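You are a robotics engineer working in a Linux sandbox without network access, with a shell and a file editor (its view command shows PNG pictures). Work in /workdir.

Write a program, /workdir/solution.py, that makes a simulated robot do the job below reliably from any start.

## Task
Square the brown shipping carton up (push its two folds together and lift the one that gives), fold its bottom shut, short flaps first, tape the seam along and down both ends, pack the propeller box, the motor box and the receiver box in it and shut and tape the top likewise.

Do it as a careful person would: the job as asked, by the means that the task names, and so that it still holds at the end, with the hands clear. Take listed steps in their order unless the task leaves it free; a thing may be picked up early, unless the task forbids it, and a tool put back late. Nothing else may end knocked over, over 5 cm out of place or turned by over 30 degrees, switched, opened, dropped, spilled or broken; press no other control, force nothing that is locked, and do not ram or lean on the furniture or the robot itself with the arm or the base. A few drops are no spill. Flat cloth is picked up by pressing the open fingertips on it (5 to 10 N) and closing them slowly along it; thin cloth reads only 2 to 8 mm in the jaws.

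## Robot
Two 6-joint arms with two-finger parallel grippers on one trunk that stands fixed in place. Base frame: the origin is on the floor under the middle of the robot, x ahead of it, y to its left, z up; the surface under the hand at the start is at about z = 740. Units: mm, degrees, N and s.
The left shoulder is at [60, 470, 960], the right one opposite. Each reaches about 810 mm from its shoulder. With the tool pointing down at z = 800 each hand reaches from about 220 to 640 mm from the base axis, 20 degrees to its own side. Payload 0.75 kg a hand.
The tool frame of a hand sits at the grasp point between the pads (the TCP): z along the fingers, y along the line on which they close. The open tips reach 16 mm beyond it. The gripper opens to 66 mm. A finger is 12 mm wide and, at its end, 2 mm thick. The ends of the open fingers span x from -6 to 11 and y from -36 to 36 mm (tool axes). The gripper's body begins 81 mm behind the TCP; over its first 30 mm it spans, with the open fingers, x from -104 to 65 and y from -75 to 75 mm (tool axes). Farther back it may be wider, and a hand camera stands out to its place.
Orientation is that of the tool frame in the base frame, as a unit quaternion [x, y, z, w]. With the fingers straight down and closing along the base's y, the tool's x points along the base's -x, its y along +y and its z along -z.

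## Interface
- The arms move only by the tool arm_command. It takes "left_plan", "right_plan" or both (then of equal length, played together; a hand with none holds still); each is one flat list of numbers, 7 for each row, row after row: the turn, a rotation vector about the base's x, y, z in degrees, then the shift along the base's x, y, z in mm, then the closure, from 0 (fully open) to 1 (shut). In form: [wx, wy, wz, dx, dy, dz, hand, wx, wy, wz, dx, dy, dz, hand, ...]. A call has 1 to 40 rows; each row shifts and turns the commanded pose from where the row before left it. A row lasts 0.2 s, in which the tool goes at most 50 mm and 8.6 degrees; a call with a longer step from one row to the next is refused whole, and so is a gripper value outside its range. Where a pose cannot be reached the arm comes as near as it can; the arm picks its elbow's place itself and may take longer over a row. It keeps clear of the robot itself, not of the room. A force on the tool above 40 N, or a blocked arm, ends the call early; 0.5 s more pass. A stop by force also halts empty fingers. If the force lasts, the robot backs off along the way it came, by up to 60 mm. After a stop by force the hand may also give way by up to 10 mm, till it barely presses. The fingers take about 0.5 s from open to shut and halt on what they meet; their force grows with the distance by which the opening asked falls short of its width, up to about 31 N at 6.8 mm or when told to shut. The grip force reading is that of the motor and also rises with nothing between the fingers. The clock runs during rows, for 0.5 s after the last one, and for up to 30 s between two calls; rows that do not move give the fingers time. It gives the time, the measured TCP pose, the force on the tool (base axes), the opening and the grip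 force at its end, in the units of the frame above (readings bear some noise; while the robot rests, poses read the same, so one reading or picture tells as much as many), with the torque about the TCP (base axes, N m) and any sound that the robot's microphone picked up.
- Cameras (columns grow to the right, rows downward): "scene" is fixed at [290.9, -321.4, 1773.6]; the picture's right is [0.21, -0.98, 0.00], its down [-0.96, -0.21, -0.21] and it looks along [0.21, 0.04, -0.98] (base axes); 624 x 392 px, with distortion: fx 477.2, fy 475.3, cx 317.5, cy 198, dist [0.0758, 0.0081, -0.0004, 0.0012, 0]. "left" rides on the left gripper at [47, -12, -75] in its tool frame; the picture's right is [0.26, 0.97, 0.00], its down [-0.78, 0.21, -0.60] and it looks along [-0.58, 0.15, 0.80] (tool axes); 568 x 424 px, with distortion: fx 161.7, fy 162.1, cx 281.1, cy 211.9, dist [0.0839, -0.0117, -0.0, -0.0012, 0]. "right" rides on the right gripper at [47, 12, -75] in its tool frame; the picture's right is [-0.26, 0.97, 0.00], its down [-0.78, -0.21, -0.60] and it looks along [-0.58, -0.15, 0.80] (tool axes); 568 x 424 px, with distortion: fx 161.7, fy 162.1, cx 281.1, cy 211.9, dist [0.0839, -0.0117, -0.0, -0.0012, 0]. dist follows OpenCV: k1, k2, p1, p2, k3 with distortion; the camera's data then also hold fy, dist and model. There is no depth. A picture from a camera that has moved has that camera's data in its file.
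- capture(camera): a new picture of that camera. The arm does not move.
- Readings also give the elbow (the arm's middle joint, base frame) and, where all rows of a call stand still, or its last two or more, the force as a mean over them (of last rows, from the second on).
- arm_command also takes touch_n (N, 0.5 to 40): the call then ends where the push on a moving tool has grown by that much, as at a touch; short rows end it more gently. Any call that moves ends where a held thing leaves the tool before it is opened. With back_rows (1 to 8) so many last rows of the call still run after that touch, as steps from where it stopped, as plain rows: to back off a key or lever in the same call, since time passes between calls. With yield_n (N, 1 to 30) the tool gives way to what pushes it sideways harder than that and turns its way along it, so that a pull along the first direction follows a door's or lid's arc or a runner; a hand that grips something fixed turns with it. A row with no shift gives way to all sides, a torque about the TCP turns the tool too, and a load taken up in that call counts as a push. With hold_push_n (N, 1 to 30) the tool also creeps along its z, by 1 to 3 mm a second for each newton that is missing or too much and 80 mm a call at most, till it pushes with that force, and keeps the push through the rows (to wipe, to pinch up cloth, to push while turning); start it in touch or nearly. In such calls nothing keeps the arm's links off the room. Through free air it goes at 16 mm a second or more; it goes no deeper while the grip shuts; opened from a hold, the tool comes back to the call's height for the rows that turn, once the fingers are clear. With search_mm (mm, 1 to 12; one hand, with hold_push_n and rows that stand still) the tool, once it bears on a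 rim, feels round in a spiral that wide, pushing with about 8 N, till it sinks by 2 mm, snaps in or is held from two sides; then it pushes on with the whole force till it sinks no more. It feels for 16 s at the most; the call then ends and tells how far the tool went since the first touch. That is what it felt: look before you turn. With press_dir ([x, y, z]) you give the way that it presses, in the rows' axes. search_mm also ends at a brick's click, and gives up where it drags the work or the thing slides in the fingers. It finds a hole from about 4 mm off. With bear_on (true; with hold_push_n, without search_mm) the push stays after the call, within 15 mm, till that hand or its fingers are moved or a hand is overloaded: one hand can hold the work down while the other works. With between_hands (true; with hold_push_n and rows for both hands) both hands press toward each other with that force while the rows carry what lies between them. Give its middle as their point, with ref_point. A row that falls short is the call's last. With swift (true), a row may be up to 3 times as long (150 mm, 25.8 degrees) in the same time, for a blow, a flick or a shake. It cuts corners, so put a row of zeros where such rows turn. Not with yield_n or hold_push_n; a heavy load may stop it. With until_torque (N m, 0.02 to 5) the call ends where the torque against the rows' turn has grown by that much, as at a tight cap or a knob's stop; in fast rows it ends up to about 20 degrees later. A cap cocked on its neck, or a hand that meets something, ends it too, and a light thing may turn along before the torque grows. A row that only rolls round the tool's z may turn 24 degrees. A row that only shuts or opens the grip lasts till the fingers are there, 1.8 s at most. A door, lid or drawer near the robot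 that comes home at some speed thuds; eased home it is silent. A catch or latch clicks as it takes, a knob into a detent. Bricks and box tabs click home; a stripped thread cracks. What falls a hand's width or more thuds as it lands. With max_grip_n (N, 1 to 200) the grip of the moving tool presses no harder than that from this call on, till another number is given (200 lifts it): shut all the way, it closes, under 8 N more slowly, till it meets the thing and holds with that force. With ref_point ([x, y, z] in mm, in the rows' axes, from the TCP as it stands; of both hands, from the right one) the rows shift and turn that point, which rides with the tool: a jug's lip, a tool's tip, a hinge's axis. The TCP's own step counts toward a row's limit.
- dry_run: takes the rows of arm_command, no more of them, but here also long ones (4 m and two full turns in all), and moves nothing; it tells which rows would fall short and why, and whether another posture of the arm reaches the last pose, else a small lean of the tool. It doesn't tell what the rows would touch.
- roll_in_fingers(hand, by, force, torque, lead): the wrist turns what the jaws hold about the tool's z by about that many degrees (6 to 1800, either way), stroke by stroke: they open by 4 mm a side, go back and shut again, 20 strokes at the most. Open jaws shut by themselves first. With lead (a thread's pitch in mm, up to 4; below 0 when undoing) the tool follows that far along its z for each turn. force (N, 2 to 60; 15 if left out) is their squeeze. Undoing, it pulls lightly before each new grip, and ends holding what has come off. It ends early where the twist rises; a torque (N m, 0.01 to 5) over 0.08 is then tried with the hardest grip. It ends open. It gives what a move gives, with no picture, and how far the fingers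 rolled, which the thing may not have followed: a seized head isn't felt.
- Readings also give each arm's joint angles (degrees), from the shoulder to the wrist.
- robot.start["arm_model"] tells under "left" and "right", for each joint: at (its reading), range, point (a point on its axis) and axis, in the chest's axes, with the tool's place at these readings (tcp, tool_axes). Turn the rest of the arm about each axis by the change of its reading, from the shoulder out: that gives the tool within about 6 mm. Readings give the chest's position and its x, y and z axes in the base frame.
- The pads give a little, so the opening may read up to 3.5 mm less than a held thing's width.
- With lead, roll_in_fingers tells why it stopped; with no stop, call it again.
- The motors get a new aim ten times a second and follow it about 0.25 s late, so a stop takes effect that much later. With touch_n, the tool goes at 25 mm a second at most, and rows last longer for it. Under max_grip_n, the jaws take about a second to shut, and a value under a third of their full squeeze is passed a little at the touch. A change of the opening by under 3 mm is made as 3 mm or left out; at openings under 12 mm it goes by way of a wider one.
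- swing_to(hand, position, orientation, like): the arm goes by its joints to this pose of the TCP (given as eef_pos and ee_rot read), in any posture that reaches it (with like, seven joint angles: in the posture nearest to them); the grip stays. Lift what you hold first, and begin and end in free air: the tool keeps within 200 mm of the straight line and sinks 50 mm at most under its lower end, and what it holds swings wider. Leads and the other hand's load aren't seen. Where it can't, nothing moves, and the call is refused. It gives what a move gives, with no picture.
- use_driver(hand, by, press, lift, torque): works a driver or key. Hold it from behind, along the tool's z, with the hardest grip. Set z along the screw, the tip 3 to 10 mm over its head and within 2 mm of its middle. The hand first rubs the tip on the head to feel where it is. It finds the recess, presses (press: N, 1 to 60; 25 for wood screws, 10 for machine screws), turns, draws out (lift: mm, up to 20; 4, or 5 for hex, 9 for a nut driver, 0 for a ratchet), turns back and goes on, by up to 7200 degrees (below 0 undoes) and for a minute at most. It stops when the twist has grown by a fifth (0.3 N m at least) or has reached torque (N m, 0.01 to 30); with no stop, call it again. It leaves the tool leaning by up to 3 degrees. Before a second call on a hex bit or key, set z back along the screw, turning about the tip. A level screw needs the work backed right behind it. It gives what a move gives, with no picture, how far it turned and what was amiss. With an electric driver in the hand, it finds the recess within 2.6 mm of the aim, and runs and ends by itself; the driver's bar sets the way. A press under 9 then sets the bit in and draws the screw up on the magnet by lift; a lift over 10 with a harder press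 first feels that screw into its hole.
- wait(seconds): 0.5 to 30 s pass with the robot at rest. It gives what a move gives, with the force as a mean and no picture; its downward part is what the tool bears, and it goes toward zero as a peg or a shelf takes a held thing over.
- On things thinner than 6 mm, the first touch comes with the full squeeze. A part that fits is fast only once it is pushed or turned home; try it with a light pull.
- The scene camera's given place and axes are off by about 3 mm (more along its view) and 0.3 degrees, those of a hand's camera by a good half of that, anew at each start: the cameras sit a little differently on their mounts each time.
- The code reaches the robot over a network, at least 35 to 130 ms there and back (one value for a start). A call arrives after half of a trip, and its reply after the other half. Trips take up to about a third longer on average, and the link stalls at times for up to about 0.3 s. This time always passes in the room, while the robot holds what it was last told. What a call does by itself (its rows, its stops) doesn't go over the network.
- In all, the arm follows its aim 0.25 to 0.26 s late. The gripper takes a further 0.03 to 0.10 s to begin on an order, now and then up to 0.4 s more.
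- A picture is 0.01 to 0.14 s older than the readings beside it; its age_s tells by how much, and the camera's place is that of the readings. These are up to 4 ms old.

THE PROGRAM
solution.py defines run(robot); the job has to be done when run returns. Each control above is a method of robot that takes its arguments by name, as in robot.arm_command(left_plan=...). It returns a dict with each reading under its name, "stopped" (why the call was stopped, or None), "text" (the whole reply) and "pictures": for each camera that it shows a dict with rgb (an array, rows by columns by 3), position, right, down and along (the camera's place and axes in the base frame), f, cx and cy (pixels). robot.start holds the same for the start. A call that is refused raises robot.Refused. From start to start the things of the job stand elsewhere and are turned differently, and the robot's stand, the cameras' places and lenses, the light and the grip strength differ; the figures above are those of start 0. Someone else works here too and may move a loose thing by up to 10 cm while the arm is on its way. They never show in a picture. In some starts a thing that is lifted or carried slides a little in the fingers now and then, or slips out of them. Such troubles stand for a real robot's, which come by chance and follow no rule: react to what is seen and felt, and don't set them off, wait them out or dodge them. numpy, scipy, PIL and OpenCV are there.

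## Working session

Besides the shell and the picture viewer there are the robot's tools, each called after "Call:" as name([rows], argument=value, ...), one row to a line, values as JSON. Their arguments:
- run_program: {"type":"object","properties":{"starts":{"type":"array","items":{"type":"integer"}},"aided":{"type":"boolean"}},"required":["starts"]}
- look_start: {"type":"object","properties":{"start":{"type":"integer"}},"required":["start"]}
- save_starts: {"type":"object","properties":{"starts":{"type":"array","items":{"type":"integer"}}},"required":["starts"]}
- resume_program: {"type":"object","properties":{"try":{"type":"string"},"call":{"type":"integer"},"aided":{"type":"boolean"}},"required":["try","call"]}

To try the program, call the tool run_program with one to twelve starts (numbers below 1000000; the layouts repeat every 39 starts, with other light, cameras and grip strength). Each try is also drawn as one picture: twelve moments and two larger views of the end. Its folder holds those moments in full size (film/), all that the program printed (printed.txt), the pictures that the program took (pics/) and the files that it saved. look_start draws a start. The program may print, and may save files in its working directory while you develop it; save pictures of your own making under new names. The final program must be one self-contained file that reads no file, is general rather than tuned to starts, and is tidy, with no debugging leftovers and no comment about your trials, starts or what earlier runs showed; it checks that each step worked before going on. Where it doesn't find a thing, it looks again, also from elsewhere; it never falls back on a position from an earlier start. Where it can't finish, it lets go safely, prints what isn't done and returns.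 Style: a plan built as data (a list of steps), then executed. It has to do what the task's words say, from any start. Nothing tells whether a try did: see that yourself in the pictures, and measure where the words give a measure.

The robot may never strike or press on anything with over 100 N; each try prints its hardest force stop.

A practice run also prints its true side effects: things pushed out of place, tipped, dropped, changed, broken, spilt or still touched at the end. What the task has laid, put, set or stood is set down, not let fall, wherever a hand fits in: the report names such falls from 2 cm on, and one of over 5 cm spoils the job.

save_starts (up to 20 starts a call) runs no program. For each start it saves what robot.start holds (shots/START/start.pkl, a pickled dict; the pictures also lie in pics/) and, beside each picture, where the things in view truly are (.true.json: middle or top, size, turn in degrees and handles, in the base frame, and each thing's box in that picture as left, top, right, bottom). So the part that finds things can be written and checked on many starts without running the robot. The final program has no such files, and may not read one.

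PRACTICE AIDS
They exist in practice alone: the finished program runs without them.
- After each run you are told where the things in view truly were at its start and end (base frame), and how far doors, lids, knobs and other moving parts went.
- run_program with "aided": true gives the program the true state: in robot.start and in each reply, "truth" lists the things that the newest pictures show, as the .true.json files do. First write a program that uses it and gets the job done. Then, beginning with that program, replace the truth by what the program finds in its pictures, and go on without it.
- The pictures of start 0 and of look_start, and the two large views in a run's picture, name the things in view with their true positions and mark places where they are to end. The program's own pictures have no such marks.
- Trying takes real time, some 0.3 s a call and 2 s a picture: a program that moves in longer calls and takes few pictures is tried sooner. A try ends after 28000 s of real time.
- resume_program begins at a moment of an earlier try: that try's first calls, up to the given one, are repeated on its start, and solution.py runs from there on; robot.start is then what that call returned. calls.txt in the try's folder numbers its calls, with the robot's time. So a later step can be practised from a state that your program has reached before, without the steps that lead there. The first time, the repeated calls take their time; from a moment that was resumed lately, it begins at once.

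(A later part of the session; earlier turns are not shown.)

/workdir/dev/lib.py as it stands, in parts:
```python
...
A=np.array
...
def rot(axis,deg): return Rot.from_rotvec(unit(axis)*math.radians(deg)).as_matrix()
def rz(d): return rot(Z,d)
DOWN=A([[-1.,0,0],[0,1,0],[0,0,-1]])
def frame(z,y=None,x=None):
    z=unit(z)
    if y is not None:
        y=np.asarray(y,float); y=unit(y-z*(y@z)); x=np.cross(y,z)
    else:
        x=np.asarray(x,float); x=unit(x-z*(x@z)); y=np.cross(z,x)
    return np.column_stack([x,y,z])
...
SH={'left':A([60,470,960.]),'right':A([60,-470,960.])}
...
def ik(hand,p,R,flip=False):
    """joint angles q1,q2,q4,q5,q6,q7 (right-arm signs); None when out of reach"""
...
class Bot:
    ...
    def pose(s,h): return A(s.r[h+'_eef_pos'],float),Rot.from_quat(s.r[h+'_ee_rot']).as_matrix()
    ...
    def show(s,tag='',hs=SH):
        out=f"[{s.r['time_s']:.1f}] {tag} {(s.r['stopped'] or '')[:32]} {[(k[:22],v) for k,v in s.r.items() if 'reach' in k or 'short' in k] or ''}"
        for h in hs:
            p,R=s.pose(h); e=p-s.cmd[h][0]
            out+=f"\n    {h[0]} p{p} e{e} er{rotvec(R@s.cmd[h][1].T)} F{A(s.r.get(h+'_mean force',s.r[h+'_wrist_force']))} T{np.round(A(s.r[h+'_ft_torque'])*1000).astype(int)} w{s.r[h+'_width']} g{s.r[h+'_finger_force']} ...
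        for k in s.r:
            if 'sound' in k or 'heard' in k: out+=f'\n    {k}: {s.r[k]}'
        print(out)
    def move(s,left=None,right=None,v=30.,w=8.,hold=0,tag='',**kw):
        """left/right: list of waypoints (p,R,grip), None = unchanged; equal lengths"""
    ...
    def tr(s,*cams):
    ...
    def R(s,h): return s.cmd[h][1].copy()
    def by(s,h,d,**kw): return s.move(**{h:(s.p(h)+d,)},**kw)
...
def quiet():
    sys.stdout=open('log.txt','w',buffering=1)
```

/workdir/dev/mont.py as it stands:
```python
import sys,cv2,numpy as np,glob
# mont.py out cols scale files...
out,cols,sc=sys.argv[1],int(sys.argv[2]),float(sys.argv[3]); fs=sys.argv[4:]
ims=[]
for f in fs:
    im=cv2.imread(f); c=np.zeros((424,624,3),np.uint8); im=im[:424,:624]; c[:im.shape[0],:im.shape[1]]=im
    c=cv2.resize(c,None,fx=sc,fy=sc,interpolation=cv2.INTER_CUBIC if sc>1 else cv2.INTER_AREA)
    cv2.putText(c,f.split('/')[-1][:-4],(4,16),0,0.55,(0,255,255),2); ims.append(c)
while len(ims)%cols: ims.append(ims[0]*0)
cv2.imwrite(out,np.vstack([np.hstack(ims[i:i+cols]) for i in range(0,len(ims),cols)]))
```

View /workdir/v/a.png

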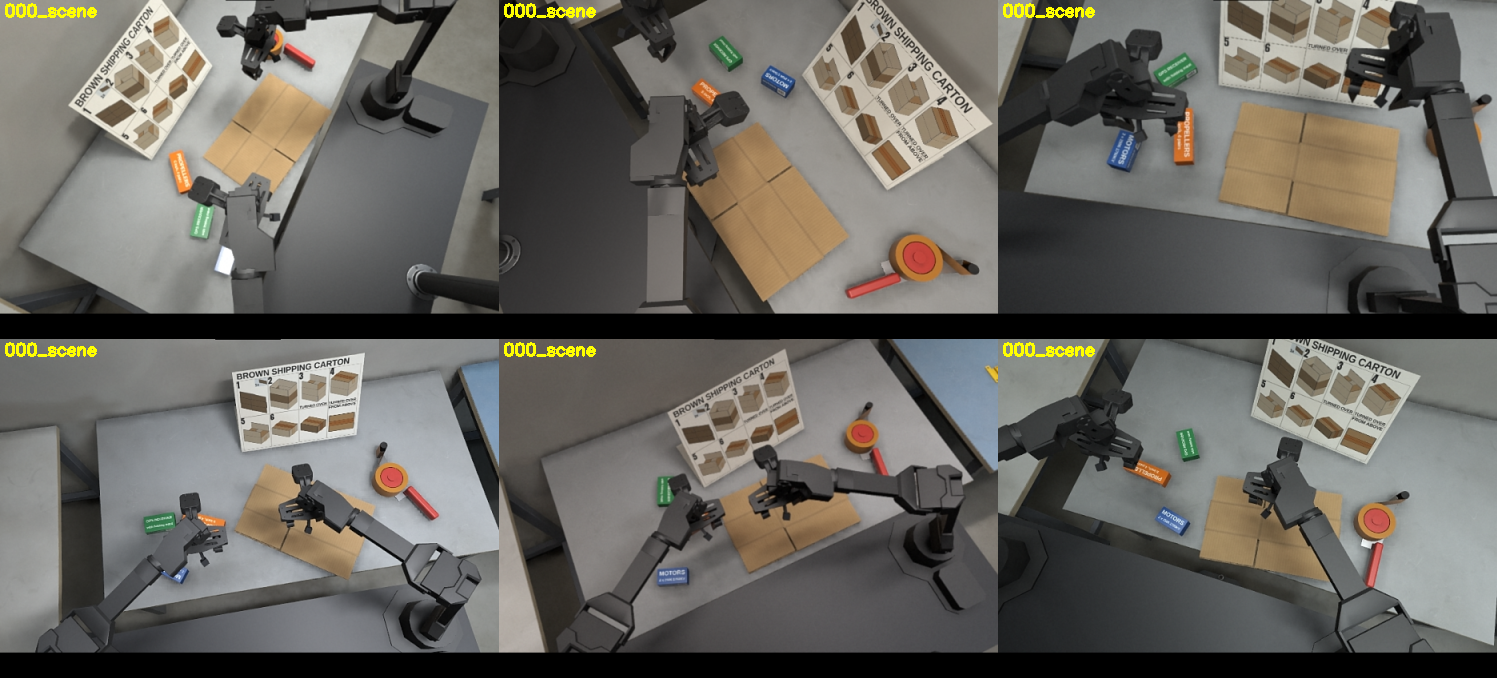

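```bash
cd /workdir; cat > dev/lay.py <<'EOF'
import json,glob,numpy as np
def load(s):
    T={}
    for c in ('left','right','scene'):
        d=json.load(open(f'/workdir/shots/{s}/pics/000_{c}.true.json'))
        if isinstance(d,dict): d=d['things']
        for t in d: T[t['name'].replace('brown shipping carton','c').strip()]=t
    return T
if __name__=='__main__':
  for s in range(39):
    T=load(s); f=lambda k:'%4d %4d %4d'%(*T[k]['centre'][:2],T[k]['yaw']) if k in T else ' '*14
    print('%2d'%s,'|'.join(f(k) for k in ('c','leaflet','red tape gun','propeller box','motor box','receiver box')))
EOF
python3 dev/lay.py
```

```text
 0  500 -244  -83|              |              | 535  101 -159| 435  -39   26| 573  -38   43
 1               | 768 -207  -92| 469 -577  -13| 562    2  134| 302  178   98| 421  115  -75
 2  258 -121  -90| 692 -157  -99|              | 397  203 -120| 384   37  -34| 506  179   78
 3  435 -105  -90|              | 454 -546   10| 366  231  173| 383  107  136| 547  195   80
 4  358 -122  -87|              |              | 416  124  -74| 606   73  113| 527  243   96
 5  362 -232  -94| 635 -267  -91| 430 -654   -4| 382    4 -169| 323  141  172| 560   62  -45
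 6               |              |              | 485  119   67| 343  237   54| 508  262  -89
 7  358  -87  -90|              |              | 438  136  -81| 307  244 -111| 588  163  159
 8  373 -100  -83|              | 442 -481   -2| 433  250   83| 303  112 -103| 563  161   32
 9  385 -105  -90| 764 -190  -90| 404 -546   10| 475  112  -89| 356  182  141| 572  143  165
10  385 -105  -90|              |              | 390  145  -94| 300  200   53| 486  185 -112
11  385 -155  -90|              |              | 352  101 -176| 560   49  -13| 532  158  -23
12  294 -168  -80| 688 -273  -94| 448 -584   -2| 337  178 -175| 315   19  -15| 489   26  166
13               |              |              | 380   19  176| 617   86  -80| 528  121  110
14               | 714 -290  -90| 354 -646   10| 340   45  -94| 250   88  174| 457  116  125
15               |              |              | 469  169  -21| 322  -17   43| 492    5  -28
16  445 -147  -95|              |              | 420   72   91| 560  254  120| 617   50   80
17  466 -110  -71|              |              | 450   97   18| 419  249 -151| 604  183  -37
18  421 -167 -111|              |              | 399  107   74| 306  102   93| 524   64 -119
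19  388 -232  -64| 742 -264  -86|              | 390  180  -94| 323  -34   45| 631   69 -146
20  369   26  -88| 751 -116  -73|              | 461  244   28| 336  242   80| 619  235 -159
21               |              | 442 -565    8| 563   48  -73| 343   32   65| 571  180 -161
22  336  -79 -102|              | 475 -531  -15| 423  168   67| 226  160 -127| 558  172  -63
23  435 -155  -90|              | 454 -596   10| 389   32 -167| 342  157   57| 540   30 -108
24  400 -160  -94|              |              | 335   30    0| 320  174   79| 479  129  -58
25  496  -22  -94|              |              | 405  236 -135| 308   76 -116| 609  184  -19
26  459  -86  -75|              |              | 460  173  167| 307  135  -66| 650  148    3
27               |              |              | 384  261  -29| 317  114   51| 652  129   80
28  292 -133  -76|              |              | 397  110  -96| 302  191   69| 511   20  180
29  435 -155  -90|              |              | 376  180    4| 456   53   74| 642   71  -21
30  434 -237 -124|              |              | 404   62  -57| 296   14  -94| 587   74   39
31  416  -46  -87|              |              | 431  207 -108| 327  258   94| 642  177  137
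32               |              |              | 370  -14  135| 412  165  -30| 542  161  -66
33  388 -110  -74|              |              | 333  144 -135| 518  236  153| 558   74  175
34               | 756 -202  -95| 557 -583   34| 536   84   -4| 310   94  -62| 563  183  -37
35  327 -186  -90| 710 -172  -89|              | 414  185   87| 315   72   92| 497   21  102
36               |              |              | 655  156  -73| 520   51   27| 526  170  171
37  412 -127  -75|              |              | 481  236  -87| 380  141  101| 542   84   57
38               |              |              | 473  -43   79| 351   70  -85| 576  -28  -62
```

```bash
cd /workdir; cat > solution.py <<'EOF'
import sys; sys.path.insert(0,'/workdir/dev')
from lib import *
def run(robot):
    quiet(); b=Bot(robot)
    u=rz(-94)@X; n=np.cross(Z,u); c=A([496,-22,0.])
    P=lambda a,d,z: c+a*u+d*n+z*Z
    RL=frame(u*0.6+n*0.3-Z*0.74,x=[-1,0,0])
    s,k=math.sin(math.radians(20)),math.cos(math.radians(20))
    RR=frame(n*s-Z*k,y=-n)
    w=40; g=1-w/66
    tip=lambda p,R,w: p-R[:,2]*16-R[:,1]*w/2
    b.move(left=(P(70,-10,880),RL,1),right=(tip(P(210,-160,880),RR,w),RR,g),tag=None)
    b.move(left=(P(70,-10,775),),right=(tip(P(210,-160,760),RR,w),))
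    b.move(left=(P(70,-10,748),),right=(tip(P(210,-160,734),RR,w),),v=6); b.tr('scene','left','right')
    zr=b.pose('right')[0][2]
    p=tip(P(210,-125,0),RR,w); p[2]=zr+4
    b.move(right=(p,),v=5); b.tr('scene','left','right')
    for i in range(4):
        b.by('right',Z*10+n*2,v=5); b.tr('scene')
    b.tr('left','right')
EOF
```

```text
(no output)
```

Call:
run_program(starts=[25], aided=true)

```text
start 25: the program ran to its end; ended at 14 s after 20 calls; force stops 0; side effects: spares carton back is still touched; picture: runs/013_start25/film.png
truly, at the start (base frame, mm): brown shipping carton middle [496.0, -22.0, 742.0], turned -94.0 degrees; propeller box middle [405.0, 236.0, 757.0], turned -135.0 degrees; brown shipping carton inside top [452.0, -19.0, 828.0], turned -94.0 degrees; motor box middle [308.0, 76.0, 760.0], turned -116.0 degrees; receiver box middle [609.0, 184.0, 755.0], turned -19.0 degrees; brown shipping carton left bottom flap middle [409.0, 19.0, 749.0], turned to 0.0 degrees (shut 90.0, open 0.0); brown shipping carton front bottom flap middle [402.0, -16.0, 742.0], turned to 0.0 degrees (shut 90.0, open 0.0); brown shipping carton left wall middle [498.0, 13.0, 749.0], turned to 2.0 degrees (shut 90.0, open 0.0); brown shipping carton back bottom flap middle [391.0, -185.0, 752.0], turned to 0.0 degrees (shut 90.0, open 0.0); brown shipping carton back wall middle [485.0, -192.0, 752.0], turned to 178.0 degrees (shut 90.0, open 0.0); brown shipping carton left top flap middle [588.0, 7.0, 749.0], turned to 0.0 degrees (shut 90.0, open 0.0); brown shipping carton front top flap middle [590.0, -29.0, 742.0], turned to 0.0 degrees (shut 90.0, open 0.0)
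truly, at the end (base frame, mm): brown shipping carton middle [499.0, -27.0, 742.0], turned -93.0 degrees; propeller box middle [405.0, 236.0, 757.0], turned -135.0 degrees; brown shipping carton inside top [455.0, -25.0, 828.0], turned -93.0 degrees; motor box middle [308.0, 76.0, 760.0], turned -116.0 degrees; receiver box middle [609.0, 184.0, 755.0], turned -19.0 degrees; brown shipping carton back bottom flap middle [397.0, -192.0, 752.0], turned to -1.3 degrees (shut 90.0, open 0.0); brown shipping carton left wall middle [501.0, 8.0, 749.0], turned to 2.0 degrees (shut 90.0, open 0.0); brown shipping carton back wall middle [491.0, -197.0, 752.0], turned to 178.0 degrees (shut 90.0, open 0.0); brown shipping carton front bottom flap middle [406.0, -22.0, 742.0], turned to 0.0 degrees (shut 90.0, open 0.0); brown shipping carton front top flap middle [593.0, -32.0, 742.0], turned to 0.1 degrees (shut 90.0, open 0.0); brown shipping carton left bottom flap middle [411.0, 13.0, 749.0], turned to 0.0 degrees (shut 90.0, open 0.0); brown shipping carton left top flap middle [591.0, 3.0, 749.0], turned to 0.0 degrees (shut 90.0, open 0.0); brown shipping carton back top flap middle [584.0, -201.0, 752.0], turned to 0.0 degrees (shut 90.0, open 0.0); leaflet middle [750.0, -143.0, 873.0], turned -94.0 degrees; red tape gun middle [499.0, -507.0, 769.0], turned -9.0 degrees
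truly, parts that move: brown shipping carton left bottom flap turns from 90 (shut) to 0 (open) degrees: 0 at the start, 0 to 0 on the way, 0 at the end; brown shipping carton front bottom flap turns from 90 (shut) to 0 (open) degrees: 0 at the start, 0 to 0 on the way, 0 at the end; brown shipping carton left wall turns from 90 (shut) to 0 (open) degrees: 2 at the start, 2 to 2 on the way, 2 at the end; brown shipping carton back bottom flap turns from 90 (shut) to 0 (open) degrees: 0 at the start, -1.3 to 0 on the way, -1.3 at the end; brown shipping carton back wall turns from 90 (shut) to 0 (open) degrees: 178 at the start, 178 to 178 on the way, 178 at the end; brown shipping carton left top flap turns from 90 (shut) to 0 (open) degrees: 0 at the start, 0 to 0 on the way, 0 at the end; brown shipping carton front top flap turns from 90 (shut) to 0 (open) degrees: 0 at the start, 0 to 0.1 on the way, 0.1 at the end; brown shipping carton back top flap turns from 90 (shut) to 0 (open) degrees: 0 at the start, 0 to 0 on the way, 0 at the end
```

```bash
cd /workdir; dev/L; d=$(ls -d runs/*|tail -1); ls $d/pics | grep png | tr '\n' ' '
```

```text
/workdir/runs/013_start25
[4.3]   
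    l p[478.8 -86.2 770.4] e[-2.3  4.9 -4.6] er[0.6 0.3 0.7] F[-6.7  7.   4.2] T[ 170  140 -150] w0.0 g18.8
    r p[ 333.5 -223.3  790.4] e[-1.5 -2.   8.5] er[ 0.6  1.4 -0.1] F[1.3 2.1 2.7] T[-140   50 -130] w40.2 g0.1
[5.9]   
    l p[482.2 -91.1 757.7] e[1.1 0.  9.7] er[-0.9 -0.4  1. ] F[-7.7  8.2 11.8] T[ 130  200 -160] w0.0 g18.0
    r p[ 333.9 -223.4  764. ] e[-1.1 -2.1  8.1] er[0.4 1.5 0.4] F[1.1 1.6 3.7] T[-220   60 -150] w40.2 g0.0
    truth [500.0, -27.0, 742.0] -94.0 0 BBF=0.0 fBF=0.0 LBF=0.0 RBF=-0.0 BTF=0.0 fTF=0.1 LTF=0.0 BW=178.0 LW=2.0
[8.2]   
    r p[ 362.8 -227.5  771.9] e[-7.1 -3.8  3.9] er[0.2 1.9 0.4] F[-7.2 -5.2  1.6] T[270 -90 100] w40.6 g1.3
    truth [500.0, -27.0, 742.0] -93.0 0 BBF=-0.3 fBF=0.0 LBF=0.0 RBF=-0.0 BTF=0.0 fTF=0.1 LTF=0.0 BW=178.0 LW=2.0
[9.6]   
    r p[ 364.  -228.4  773.6] e[-7.9 -4.6 -4.4] er[-0.5  2.6  0.5] F[-1.9  0.8 -5.4] T[200 -90 150] w40.2 g0.8
    truth [499.0, -27.0, 742.0] -93.0 0 BBF=-1.3 fBF=0.0 LBF=0.0 BTF=0.0 fTF=0.1 LTF=0.0 BW=178.0 LW=2.0
[10.8]   
    r p[ 368.5 -231.2  782.9] e[-5.4 -7.2 -5.1] er[-0.7  2.6  0.2] F[ 0.7 -0.1 -6.7] T[210 -70  20] w40.2 g0.1
    truth [499.0, -27.0, 742.0] -93.0 0 BBF=-1.3 fBF=0.0 LBF=0.0 BTF=0.0 fTF=0.1 LTF=0.0 BW=178.0 LW=2.0
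[12.1]   
    r p[ 369.8 -230.3  793.3] e[-6.1 -6.2 -4.7] er[-0.7  2.4  0.2] F[ 0.7  0.5 -6.4] T[ 160 -100  130] w40.2 g0.0
    truth [499.0, -27.0, 742.0] -93.0 0 BBF=-1.3 fBF=0.0 LBF=0.0 BTF=0.0 fTF=0.1 LTF=0.0 BW=178.0 LW=2.0
[13.3]   
    r p[ 371.8 -230.3  803.3] e[-6.1 -6.  -4.7] er[-0.7  2.4  0.3] F[-0.3  0.5 -7.1] T[ 120 -150  160] w40.2 g0.1
    truth [499.0, -27.0, 742.0] -93.0 0 BBF=-1.3 fBF=0.0 LBF=0.0 BTF=0.0 fTF=0.1 LTF=0.0 BW=178.0 LW=2.0
    truth [499.0, -27.0, 742.0] -93.0 0 BBF=-1.3 fBF=0.0 LBF=0.0 BTF=0.0 fTF=0.1 LTF=0.0 BW=178.0 LW=2.0
000_left.png 000_right.png 000_scene.png 005_scene.png 006_left.png 007_right.png 009_scene.png 010_left.png 011_right.png 013_scene.png 015_scene.png 017_scene.png 019_scene.png 020_left.png 021_right.png 
```

```bash
cd /workdir; d=$(ls -d runs/*|tail -1); python3 dev/mont.py v/a.png 2 1.2 $d/pics/{007_right,011_right,010_left,021_right}.png
```

```text
(no output)
```

View /workdir/v/a.png

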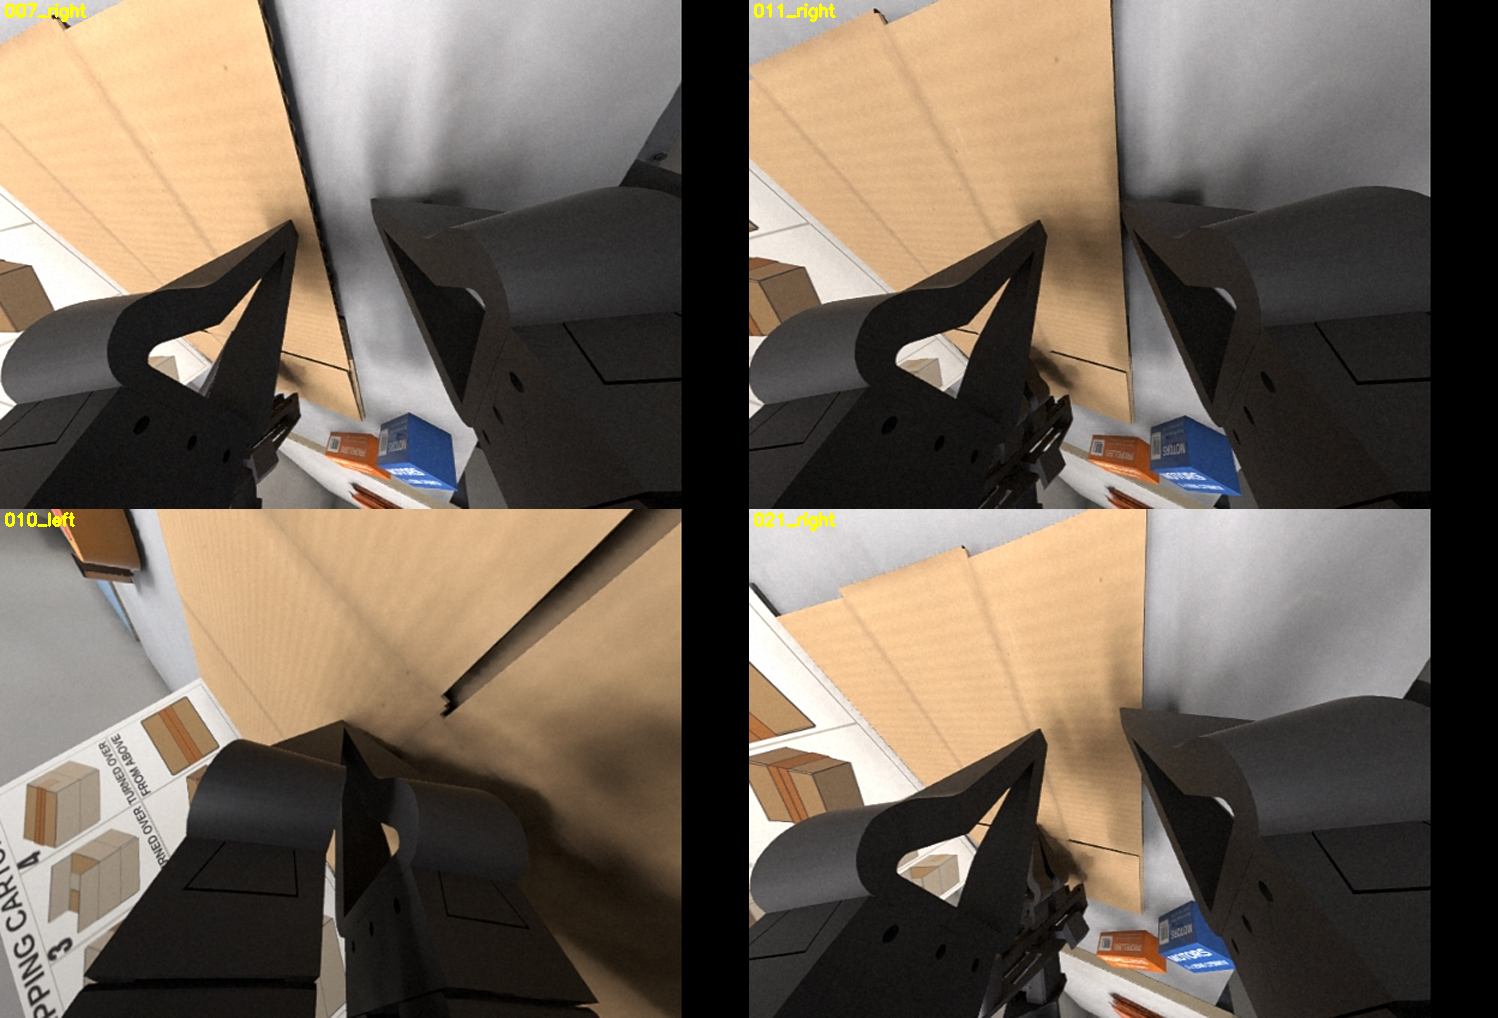

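```bash
cd /workdir; cat > solution.py <<'EOF'
import sys; sys.path.insert(0,'/workdir/dev')
from lib import *
def run(robot):
    quiet(); b=Bot(robot)
    u=rz(-94)@X; n=np.cross(Z,u); c=A([496,-22,0.])
    P=lambda a,d,z: c+a*u+d*n+z*Z
    RL=frame(u*0.6+n*0.3-Z*0.74,x=[-1,0,0])
    s,k=math.sin(math.radians(20)),math.cos(math.radians(20))
    RR=frame(n*s-Z*k,y=-n)
    w=40; g=1-w/66
    tip=lambda p,R,w: p-R[:,2]*16-R[:,1]*w/2
    b.move(left=(P(70,-10,880),RL,1),right=(tip(P(190,-160,880),RR,w),RR,g),tag=None)
    b.move(left=(P(70,-10,775),),right=(tip(P(190,-150,760),RR,w),))
    b.move(left=(P(70,-10,744),),right=(tip(P(190,-145,722),RR,w),),v=6); b.tr('right')
    b.by('right',n*25+Z*3,v=5); b.tr('scene','right')
    for i in range(6):
        b.by('right',Z*10+n*3,v=5); b.tr('scene')
    b.tr('left','right')
EOF
```

```text
(no output)
```

Call:
run_program(starts=[25], aided=true)

```text
start 25: the program ran to its end; ended at 16 s after 21 calls; force stops 1, the hardest at 44 N; side effects: spares carton back is still touched; picture: runs/014_start25/film.png
truly, at the start (base frame, mm): brown shipping carton middle [496.0, -22.0, 742.0], turned -94.0 degrees; propeller box middle [405.0, 236.0, 757.0], turned -135.0 degrees; brown shipping carton inside top [452.0, -19.0, 828.0], turned -94.0 degrees; motor box middle [308.0, 76.0, 760.0], turned -116.0 degrees; receiver box middle [609.0, 184.0, 755.0], turned -19.0 degrees; brown shipping carton left bottom flap middle [409.0, 19.0, 749.0], turned to 0.0 degrees (shut 90.0, open 0.0); brown shipping carton front bottom flap middle [402.0, -16.0, 742.0], turned to 0.0 degrees (shut 90.0, open 0.0); brown shipping carton left wall middle [498.0, 13.0, 749.0], turned to 2.0 degrees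 (shut 90.0, open 0.0); brown shipping carton back bottom flap middle [391.0, -185.0, 752.0], turned to 0.0 degrees (shut 90.0, open 0.0); brown shipping carton back wall middle [485.0, -192.0, 752.0], turned to 178.0 degrees (shut 90.0, open 0.0); brown shipping carton left top flap middle [588.0, 7.0, 749.0], turned to 0.0 degrees (shut 90.0, open 0.0); brown shipping carton front top flap middle [590.0, -29.0, 742.0], turned to 0.0 degrees (shut 90.0, open 0.0)
truly, at the end (base frame, mm): brown shipping carton middle [501.0, -25.0, 742.0], turned -91.0 degrees; propeller box middle [405.0, 236.0, 757.0], turned -135.0 degrees; brown shipping carton inside top [456.0, -25.0, 828.0], turned -91.0 degrees; motor box middle [308.0, 76.0, 760.0], turned -116.0 degrees; receiver box middle [609.0, 184.0, 755.0], turned -19.0 degrees; brown shipping carton back bottom flap middle [405.0, -194.0, 753.0], turned to -1.3 degrees (shut 90.0, open 0.0); brown shipping carton left wall middle [501.0, 10.0, 749.0], turned to 2.0 degrees (shut 90.0, open 0.0); brown shipping carton back wall middle [499.0, -195.0, 752.0], turned to 178.0 degrees (shut 90.0, open 0.0); brown shipping carton front bottom flap middle [407.0, -24.0, 742.0], turned to 0.0 degrees (shut 90.0, open 0.0); brown shipping carton front top flap middle [595.0, -27.0, 742.0], turned to 0.1 degrees (shut 90.0, open 0.0); brown shipping carton left bottom flap middle [412.0, 11.0, 749.0], turned to 0.0 degrees (shut 90.0, open 0.0); brown shipping carton left top flap middle [591.0, 9.0, 749.0], turned to 0.0 degrees (shut 90.0, open 0.0); brown shipping carton back top flap middle [593.0, -196.0, 752.0], turned to 0.0 degrees (shut 90.0, open 0.0); leaflet middle [750.0, -143.0, 873.0], turned -94.0 degrees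; red tape gun middle [499.0, -507.0, 769.0], turned -9.0 degrees
truly, parts that move: brown shipping carton left bottom flap turns from 90 (shut) to 0 (open) degrees: 0 at the start, 0 to 0 on the way, 0 at the end; brown shipping carton front bottom flap turns from 90 (shut) to 0 (open) degrees: 0 at the start, 0 to 0 on the way, 0 at the end; brown shipping carton left wall turns from 90 (shut) to 0 (open) degrees: 2 at the start, 2 to 2 on the way, 2 at the end; brown shipping carton back bottom flap turns from 90 (shut) to 0 (open) degrees: 0 at the start, -1.7 to 0 on the way, -1.3 at the end; brown shipping carton back wall turns from 90 (shut) to 0 (open) degrees: 178 at the start, 178 to 178 on the way, 178 at the end; brown shipping carton left top flap turns from 90 (shut) to 0 (open) degrees: 0 at the start, 0 to 0 on the way, 0 at the end; brown shipping carton front top flap turns from 90 (shut) to 0 (open) degrees: 0 at the start, 0 to 0.1 on the way, 0.1 at the end; brown shipping carton back top flap turns from 90 (shut) to 0 (open) degrees: 0 at the start, 0 to 0 on the way, 0 at the end
```

```bash
cd /workdir; dev/L; d=$(ls -d runs/*|tail -1); python3 dev/mont.py v/a.png 2 1.2 $(ls $d/pics/*.png | grep -v /000 | grep -v scene)
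```

```text
/workdir/runs/014_start25
[4.5]   
    l p[478.3 -85.6 768.1] e[-2.8  5.5 -6.9] er[0.7 0.5 0.6] F[-10.3  10.8   4.8] T[ 180  140 -160] w0.0 g18.8
    r p[ 344.5 -202.8  788.8] e[-1.9 -0.8  6.9] er[0.5 1.3 0. ] F[1.  2.  2.7] T[-150   70 -130] w40.2 g0.1
   STOP stopped in row 7 (right hand): the force on the tool passed its limit at 44 N (the readings are from after the stop); the commanded pose is now the measured one
[6.8]  stopped in row 7 (right hand): t 
    l p[483.4 -92.9 757.4] e[0. 0. 0.] er[0. 0. 0.] F[ 1.7 -2.7  0.2] T[-150  -30   50] w0.0 g18.0
    r p[ 346.8 -204.8  762.4] e[0. 0. 0.] er[0. 0. 0.] F[-0.2  0.7  4.1] T[-10 180 140] w40.2 g0.2
    truth [500.0, -27.0, 742.0] -94.0 0 BBF=0.0 fBF=0.0 LBF=0.0 BTF=0.0 fTF=0.1 LTF=0.0 BW=178.0 LW=2.0
[8.6]   
    r p[ 370.1 -207.1  765.8] e[-1.6 -0.6  0.4] er[ 0.5  0.1 -0.3] F[-5.3 -5.4  3.1] T[190 -80 130] w40.2 g0.5
    truth [500.0, -25.0, 742.0] -92.0 0 BBF=-0.3 fBF=0.0 LBF=0.0 BTF=0.0 fTF=0.1 LTF=0.0 BW=178.0 LW=2.0
[9.9]   
    r p[ 371.8 -208.5  767.1] e[-2.9 -1.7 -8.3] er[-0.1  0.7 -0.3] F[-1.2 -0.9 -5.1] T[190 -70 160] w40.2 g0.1
    truth [500.0, -25.0, 742.0] -92.0 0 BBF=-0.6 fBF=0.0 LBF=0.0 BTF=0.0 fTF=0.1 LTF=0.0 BW=178.0 LW=2.0
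[11.1]   
    r p[ 373.  -210.3  774.6] e[ -4.7  -3.3 -10.8] er[-0.4  1.  -0.2] F[ 0.  -0.1 -6.9] T[ 210 -140   90] w40.2 g0.4
    truth [501.0, -25.0, 742.0] -91.0 0 BBF=-1.6 fBF=0.0 LBF=0.0 BTF=0.0 fTF=0.1 LTF=0.0 BW=178.0 LW=2.0
[12.4]   
    r p[ 377.3 -209.5  786.1] e[-3.4 -2.3 -9.3] er[-0.3  0.9 -0.3] F[ 0.2  0.4 -7.6] T[ 190 -120  140] w40.2 g0.0
    truth [501.0, -25.0, 742.0] -91.0 0 BBF=-1.3 fBF=0.0 LBF=0.0 BTF=0.0 fTF=0.1 LTF=0.0 BW=178.0 LW=2.0
[13.6]   
    r p[ 380.2 -210.2  795.9] e[-3.5 -2.8 -9.5] er[-0.4  0.8 -0.3] F[-0.3  0.5 -7.1] T[ 120 -150  160] w40.2 g0.1
    truth [501.0, -25.0, 742.0] -91.0 0 BBF=-1.3 fBF=0.0 LBF=0.0 BTF=0.0 fTF=0.1 LTF=0.0 BW=178.0 LW=2.0
[14.8]   
    r p[ 384.2 -210.2  806.1] e[-2.5 -2.6 -9.3] er[-0.4  1.  -0.3] F[ 1.   1.1 -7. ] T[ 160 -110  140] w40.2 g0.1
    truth [501.0, -25.0, 742.0] -91.0 0 BBF=-1.3 fBF=0.0 LBF=0.0 BTF=0.0 fTF=0.1 LTF=0.0 BW=178.0 LW=2.0
[16.0]   
    r p[ 387.4 -210.8  815.3] e[ -2.3  -3.  -10.1] er[-0.4  0.9 -0.2] F[ 1.1  1.8 -5.8] T[ 150 -120  120] w40.2 g0.1
    truth [501.0, -25.0, 742.0] -91.0 0 BBF=-1.3 fBF=0.0 LBF=0.0 BTF=0.0 fTF=0.1 LTF=0.0 BW=178.0 LW=2.0
    truth [501.0, -25.0, 742.0] -91.0 0 BBF=-1.3 fBF=0.0 LBF=0.0 BTF=0.0 fTF=0.1 LTF=0.0 BW=178.0 LW=2.0
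```

View /workdir/v/a.png

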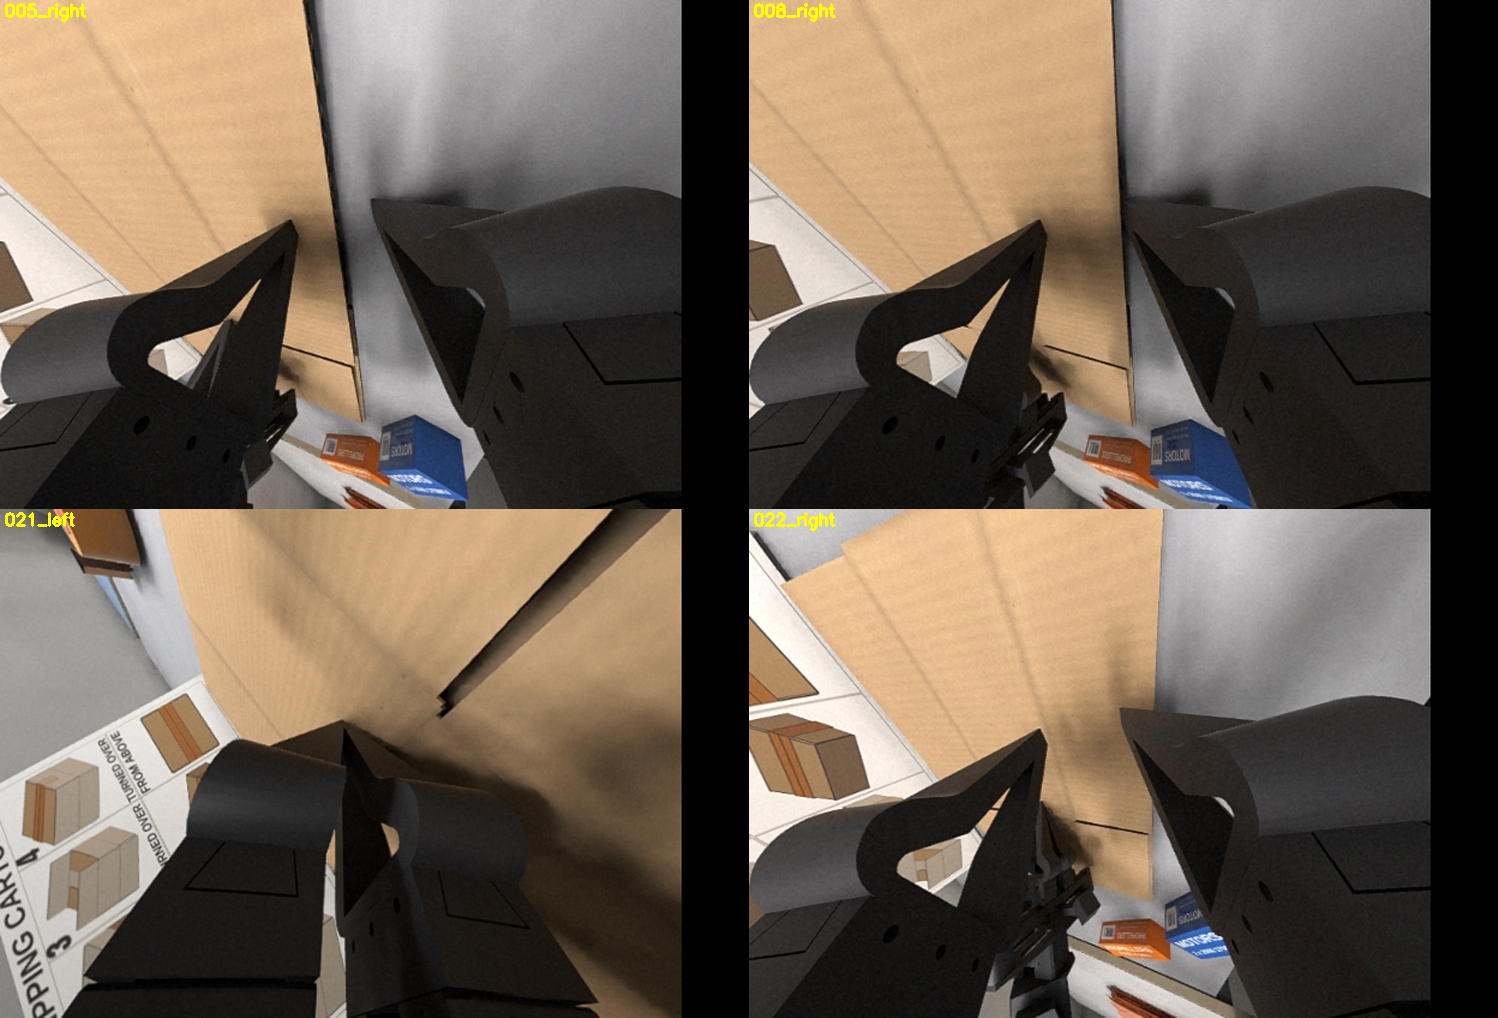

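```bash
cd /workdir; cat > solution.py <<'EOF'
import sys; sys.path.insert(0,'/workdir/dev')
from lib import *
def run(robot):
    quiet(); b=Bot(robot)
    u=rz(-94)@X; n=np.cross(Z,u); c=A([496,-22,0.])
    P=lambda a,d,z: c+a*u+d*n+z*Z
    RL=frame(u*0.6+n*0.3-Z*0.74,y=u)
    s,k=math.sin(math.radians(20)),math.cos(math.radians(20))
    RR=frame(n*s-Z*k,y=-n)
    w=40; g=1-w/66
    tip=lambda p,R,w: p-R[:,2]*16-R[:,1]*w/2
    RL=frame(u*0.6+n*0.3-Z*0.74,x=[-1,0,0])
    b.move(left=(P(95,-20,880),RL,1),right=(tip(P(165,-160,880),RR,w),RR,g),tag=None)
    b.move(left=(P(95,-20,775),),right=(tip(P(175,-150,750),RR,w),))
    b.move(left=(P(95,-20,738),),right=(tip(P(175,-145,730),RR,w),),v=3); b.tr('right')
    b.by('right',n*25+Z*2,v=5); b.tr('scene','right')
    for i in range(6):
        b.by('right',Z*8+n*2,v=4); b.tr('scene')
    b.tr('left','right')
EOF
```

```text
(no output)
```

Call:
run_program(starts=[25], aided=true)

```text
start 25: the program ran to its end; ended at 17 s after 21 calls; force stops 1, the hardest at 42 N; side effects: none; picture: runs/015_start25/film.png
truly, at the start (base frame, mm): brown shipping carton middle [496.0, -22.0, 742.0], turned -94.0 degrees; propeller box middle [405.0, 236.0, 757.0], turned -135.0 degrees; brown shipping carton inside top [452.0, -19.0, 828.0], turned -94.0 degrees; motor box middle [308.0, 76.0, 760.0], turned -116.0 degrees; receiver box middle [609.0, 184.0, 755.0], turned -19.0 degrees; brown shipping carton left bottom flap middle [409.0, 19.0, 749.0], turned to 0.0 degrees (shut 90.0, open 0.0); brown shipping carton front bottom flap middle [402.0, -16.0, 742.0], turned to 0.0 degrees (shut 90.0, open 0.0); brown shipping carton left wall middle [498.0, 13.0, 749.0], turned to 2.0 degrees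 (shut 90.0, open 0.0); brown shipping carton back bottom flap middle [391.0, -185.0, 752.0], turned to 0.0 degrees (shut 90.0, open 0.0); brown shipping carton back wall middle [485.0, -192.0, 752.0], turned to 178.0 degrees (shut 90.0, open 0.0); brown shipping carton left top flap middle [588.0, 7.0, 749.0], turned to 0.0 degrees (shut 90.0, open 0.0); brown shipping carton front top flap middle [590.0, -29.0, 742.0], turned to 0.0 degrees (shut 90.0, open 0.0)
truly, at the end (base frame, mm): brown shipping carton middle [498.0, -26.0, 742.0], turned -93.0 degrees; propeller box middle [405.0, 236.0, 757.0], turned -135.0 degrees; motor box middle [308.0, 76.0, 760.0], turned -116.0 degrees; receiver box middle [609.0, 184.0, 755.0], turned -19.0 degrees; brown shipping carton back bottom flap middle [394.0, -190.0, 751.0], turned to 0.4 degrees (shut 90.0, open 0.0); brown shipping carton back wall middle [488.0, -195.0, 752.0], turned to 178.0 degrees (shut 90.0, open 0.0); brown shipping carton front bottom flap middle [404.0, -20.0, 742.0], turned to 0.0 degrees (shut 90.0, open 0.0); brown shipping carton left wall middle [500.0, 9.0, 749.0], turned to 2.0 degrees (shut 90.0, open 0.0); brown shipping carton back top flap middle [581.0, -201.0, 752.0], turned to 0.0 degrees (shut 90.0, open 0.0); brown shipping carton left bottom flap middle [410.0, 15.0, 749.0], turned to 0.0 degrees (shut 90.0, open 0.0); brown shipping carton front top flap middle [591.0, -31.0, 742.0], turned to 0.0 degrees (shut 90.0, open 0.0); brown shipping carton left top flap middle [590.0, 4.0, 749.0], turned to 0.0 degrees (shut 90.0, open 0.0); leaflet middle [750.0, -143.0, 873.0], turned -94.0 degrees; red tape gun middle [499.0, -507.0, 769.0], turned -9.0 degrees
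truly, parts that move: brown shipping carton left bottom flap turns from 90 (shut) to 0 (open) degrees: 0 at the start, 0 to 0 on the way, 0 at the end; brown shipping carton front bottom flap turns from 90 (shut) to 0 (open) degrees: 0 at the start, 0 to 0 on the way, 0 at the end; brown shipping carton left wall turns from 90 (shut) to 0 (open) degrees: 2 at the start, 2 to 2 on the way, 2 at the end; brown shipping carton back bottom flap turns from 90 (shut) to 0 (open) degrees: 0 at the start, 0 to 0.4 on the way, 0.4 at the end; brown shipping carton back wall turns from 90 (shut) to 0 (open) degrees: 178 at the start, 178 to 178 on the way, 178 at the end; brown shipping carton left top flap turns from 90 (shut) to 0 (open) degrees: 0 at the start, 0 to 0 on the way, 0 at the end; brown shipping carton front top flap turns from 90 (shut) to 0 (open) degrees: 0 at the start, 0 to 0 on the way, 0 at the end; brown shipping carton back top flap turns from 90 (shut) to 0 (open) degrees: 0 at the start, 0 to 0 on the way, 0 at the end
```

```bash
cd /workdir; dev/L; d=$(ls -d runs/*|tail -1); python3 dev/mont.py v/a.png 2 1 $(ls $d/pics/*.png | grep -v /000 | grep -v scene)
```

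```text
/workdir/runs/015_start25
[4.8]   
    l p[ 466.8 -110.   767.2] e[-2.6  5.4 -7.8] er[0.9 0.3 0.4] F[-11.1  12.7   5. ] T[ 220  140 -140] w0.0 g18.8
    r p[ 346.7 -187.9  777.9] e[-0.7 -0.9  6. ] er[0.4 1.2 0.4] F[1.1 2.3 3. ] T[-180   70 -140] w40.2 g0.1
[8.0]   [('left hand out of reach', 'row 13 (row 13: joint 2 at its end (1 is at the shoulder); short by 4.0 mm and 0.0 degrees)')]
    l p[ 471.4 -116.8  756.6] e[ 2.  -1.4 18.6] er[-1.5 -0.8  0.9] F[ 4.4 -5.4  9.4] T[ 140  180 -140] w0.0 g18.0
    r p[ 348.6 -190.2  762.3] e[-3.8 -2.8 10.4] er[-0.2  1.2  1. ] F[-7.7 -6.4 19.9] T[-330  560  -60] w40.6 g1.2
    truth [498.0, -26.0, 742.0] -94.0 0 BBF=0.0 fBF=0.0 LBF=0.0 BTF=0.0 fTF=0.0 LTF=0.0 BW=178.0 LW=2.0
   STOP stopped in row 5 (right hand): the force on the tool passed its limit at 42 N (the readings are from after the stop); the commanded pose is now the measured one
[9.6]  stopped in row 5 (right hand): t 
    r p[ 349.2 -188.6  762.2] e[0. 0. 0.] er[0. 0. 0.] F[0.6 2.6 5.1] T[-260  240  -20] w40.6 g1.2
    truth [498.0, -26.0, 742.0] -94.0 0 BBF=0.2 fBF=0.0 LBF=0.0 BTF=0.0 fTF=0.0 LTF=0.0 BW=178.0 LW=2.0
[10.9]   
    r p[ 349.8 -190.8  762.4] e[-1.4 -2.1 -7.8] er[-0.1  0.3 -0.4] F[ 2.4  1.7 -6.3] T[240 -10  30] w40.2 g0.0
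    truth [498.0, -26.0, 742.0] -93.0 0 BBF=0.4 fBF=0.0 LBF=0.0 BTF=0.0 fTF=0.0 LTF=0.0 BW=178.0 LW=2.0
[12.1]   
    r p[ 350.4 -192.2  770.1] e[-2.8 -3.3 -8.1] er[-0.3  0.4 -0.5] F[ 0.3  0.4 -7.4] T[ 210 -100  150] w40.2 g0.1
    truth [498.0, -26.0, 742.0] -93.0 0 BBF=0.4 fBF=0.0 LBF=0.0 BTF=0.0 fTF=0.0 LTF=0.0 BW=178.0 LW=2.0
[13.4]   
    r p[ 352.2 -191.6  779.2] e[-3.  -2.6 -7. ] er[-0.3  0.4 -0.5] F[ 0.3  2.  -7.2] T[ 200 -110  110] w40.2 g0.0
    truth [498.0, -26.0, 742.0] -93.0 0 BBF=0.4 fBF=0.0 LBF=0.0 BTF=0.0 fTF=0.0 LTF=0.0 BW=178.0 LW=2.0
[14.6]   
    r p[ 354.6 -192.1  786.9] e[-2.6 -2.9 -7.3] er[-0.3  0.4 -0.5] F[-0.1  0.  -5.7] T[ 170 -110   90] w40.2 g0.1
    truth [498.0, -26.0, 742.0] -93.0 0 BBF=0.4 fBF=0.0 LBF=0.0 BTF=0.0 fTF=0.0 LTF=0.0 BW=178.0 LW=2.0
[15.8]   
    r p[ 357.7 -191.2  794.6] e[-1.5 -1.9 -7.6] er[-0.3  0.4 -0.5] F[-0.4  0.  -6.7] T[ 190 -100  160] w40.2 g0.1
    truth [498.0, -26.0, 742.0] -93.0 0 BBF=0.4 fBF=0.0 LBF=0.0 BTF=0.0 fTF=0.0 LTF=0.0 BW=178.0 LW=2.0
[17.1]   
    r p[ 359.  -191.5  801.8] e[-2.2 -2.1 -8.4] er[-0.5  0.4 -0.5] F[-0.3  0.4 -6.6] T[ 230 -130  150] w40.2 g0.0
    truth [498.0, -26.0, 742.0] -93.0 0 BBF=0.4 fBF=0.0 LBF=0.0 BTF=0.0 fTF=0.0 LTF=0.0 BW=178.0 LW=2.0
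    truth [498.0, -26.0, 742.0] -93.0 0 BBF=0.4 fBF=0.0 LBF=0.0 BTF=0.0 fTF=0.0 LTF=0.0 BW=178.0 LW=2.0
```

```bash
cd /workdir; cat > solution.py <<'EOF'
import sys; sys.path.insert(0,'/workdir/dev')
from lib import *
def run(robot):
    quiet(); b=Bot(robot); rng=np.random.default_rng(int(robot.start['left_eef_pos'][0]*10)); D=[]
    def rec():
        D.append({h:(b.cmd[h],b.pose(h),b.r[h+'_joint angles'],b.r[h+'_wrist_force'],b.r[h+'_ft_torque']) for h in SH}); pickle.dump(D,open('D.pkl','wb'))
    rec()
    for i in range(70):
        tg={}
        for h,sg in (('left',1),('right',-1)):
            while True:
                if i%5==0:
                    p=A([rng.uniform(290,460),sg*rng.uniform(150,520),rng.uniform(900,1030)])
                    R=rot([*rng.normal(size=2),0],rng.uniform(0,40))@rz(rng.uniform(-70,70))@DOWN
                else:
                    k=rng.choice([6,20,50]); p=b.p(h)+rng.normal(size=3)*k*.6; R=rot(rng.normal(size=3),k*.2)@b.R(h)
                q=ik(h,p,R)
                if q is not None and q[1]<55 and 25<q[2]<150 and 25<q[4]<115 and abs(q[3])<120 and abs(q[5])<150 and 890<p[2] and 280<p[0]<480 and sg*p[1]>140 and R[2,2]<-.7: break
            tg[h]=(p,R)
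        b.move(**tg,v=rng.choice([6,15,30]) if i%5 else 35,tag=None); rec()
        if b.r['stopped'] or any('reach' in k for k in b.r): b.show(str(i))
EOF
```

```text
(no output)
```

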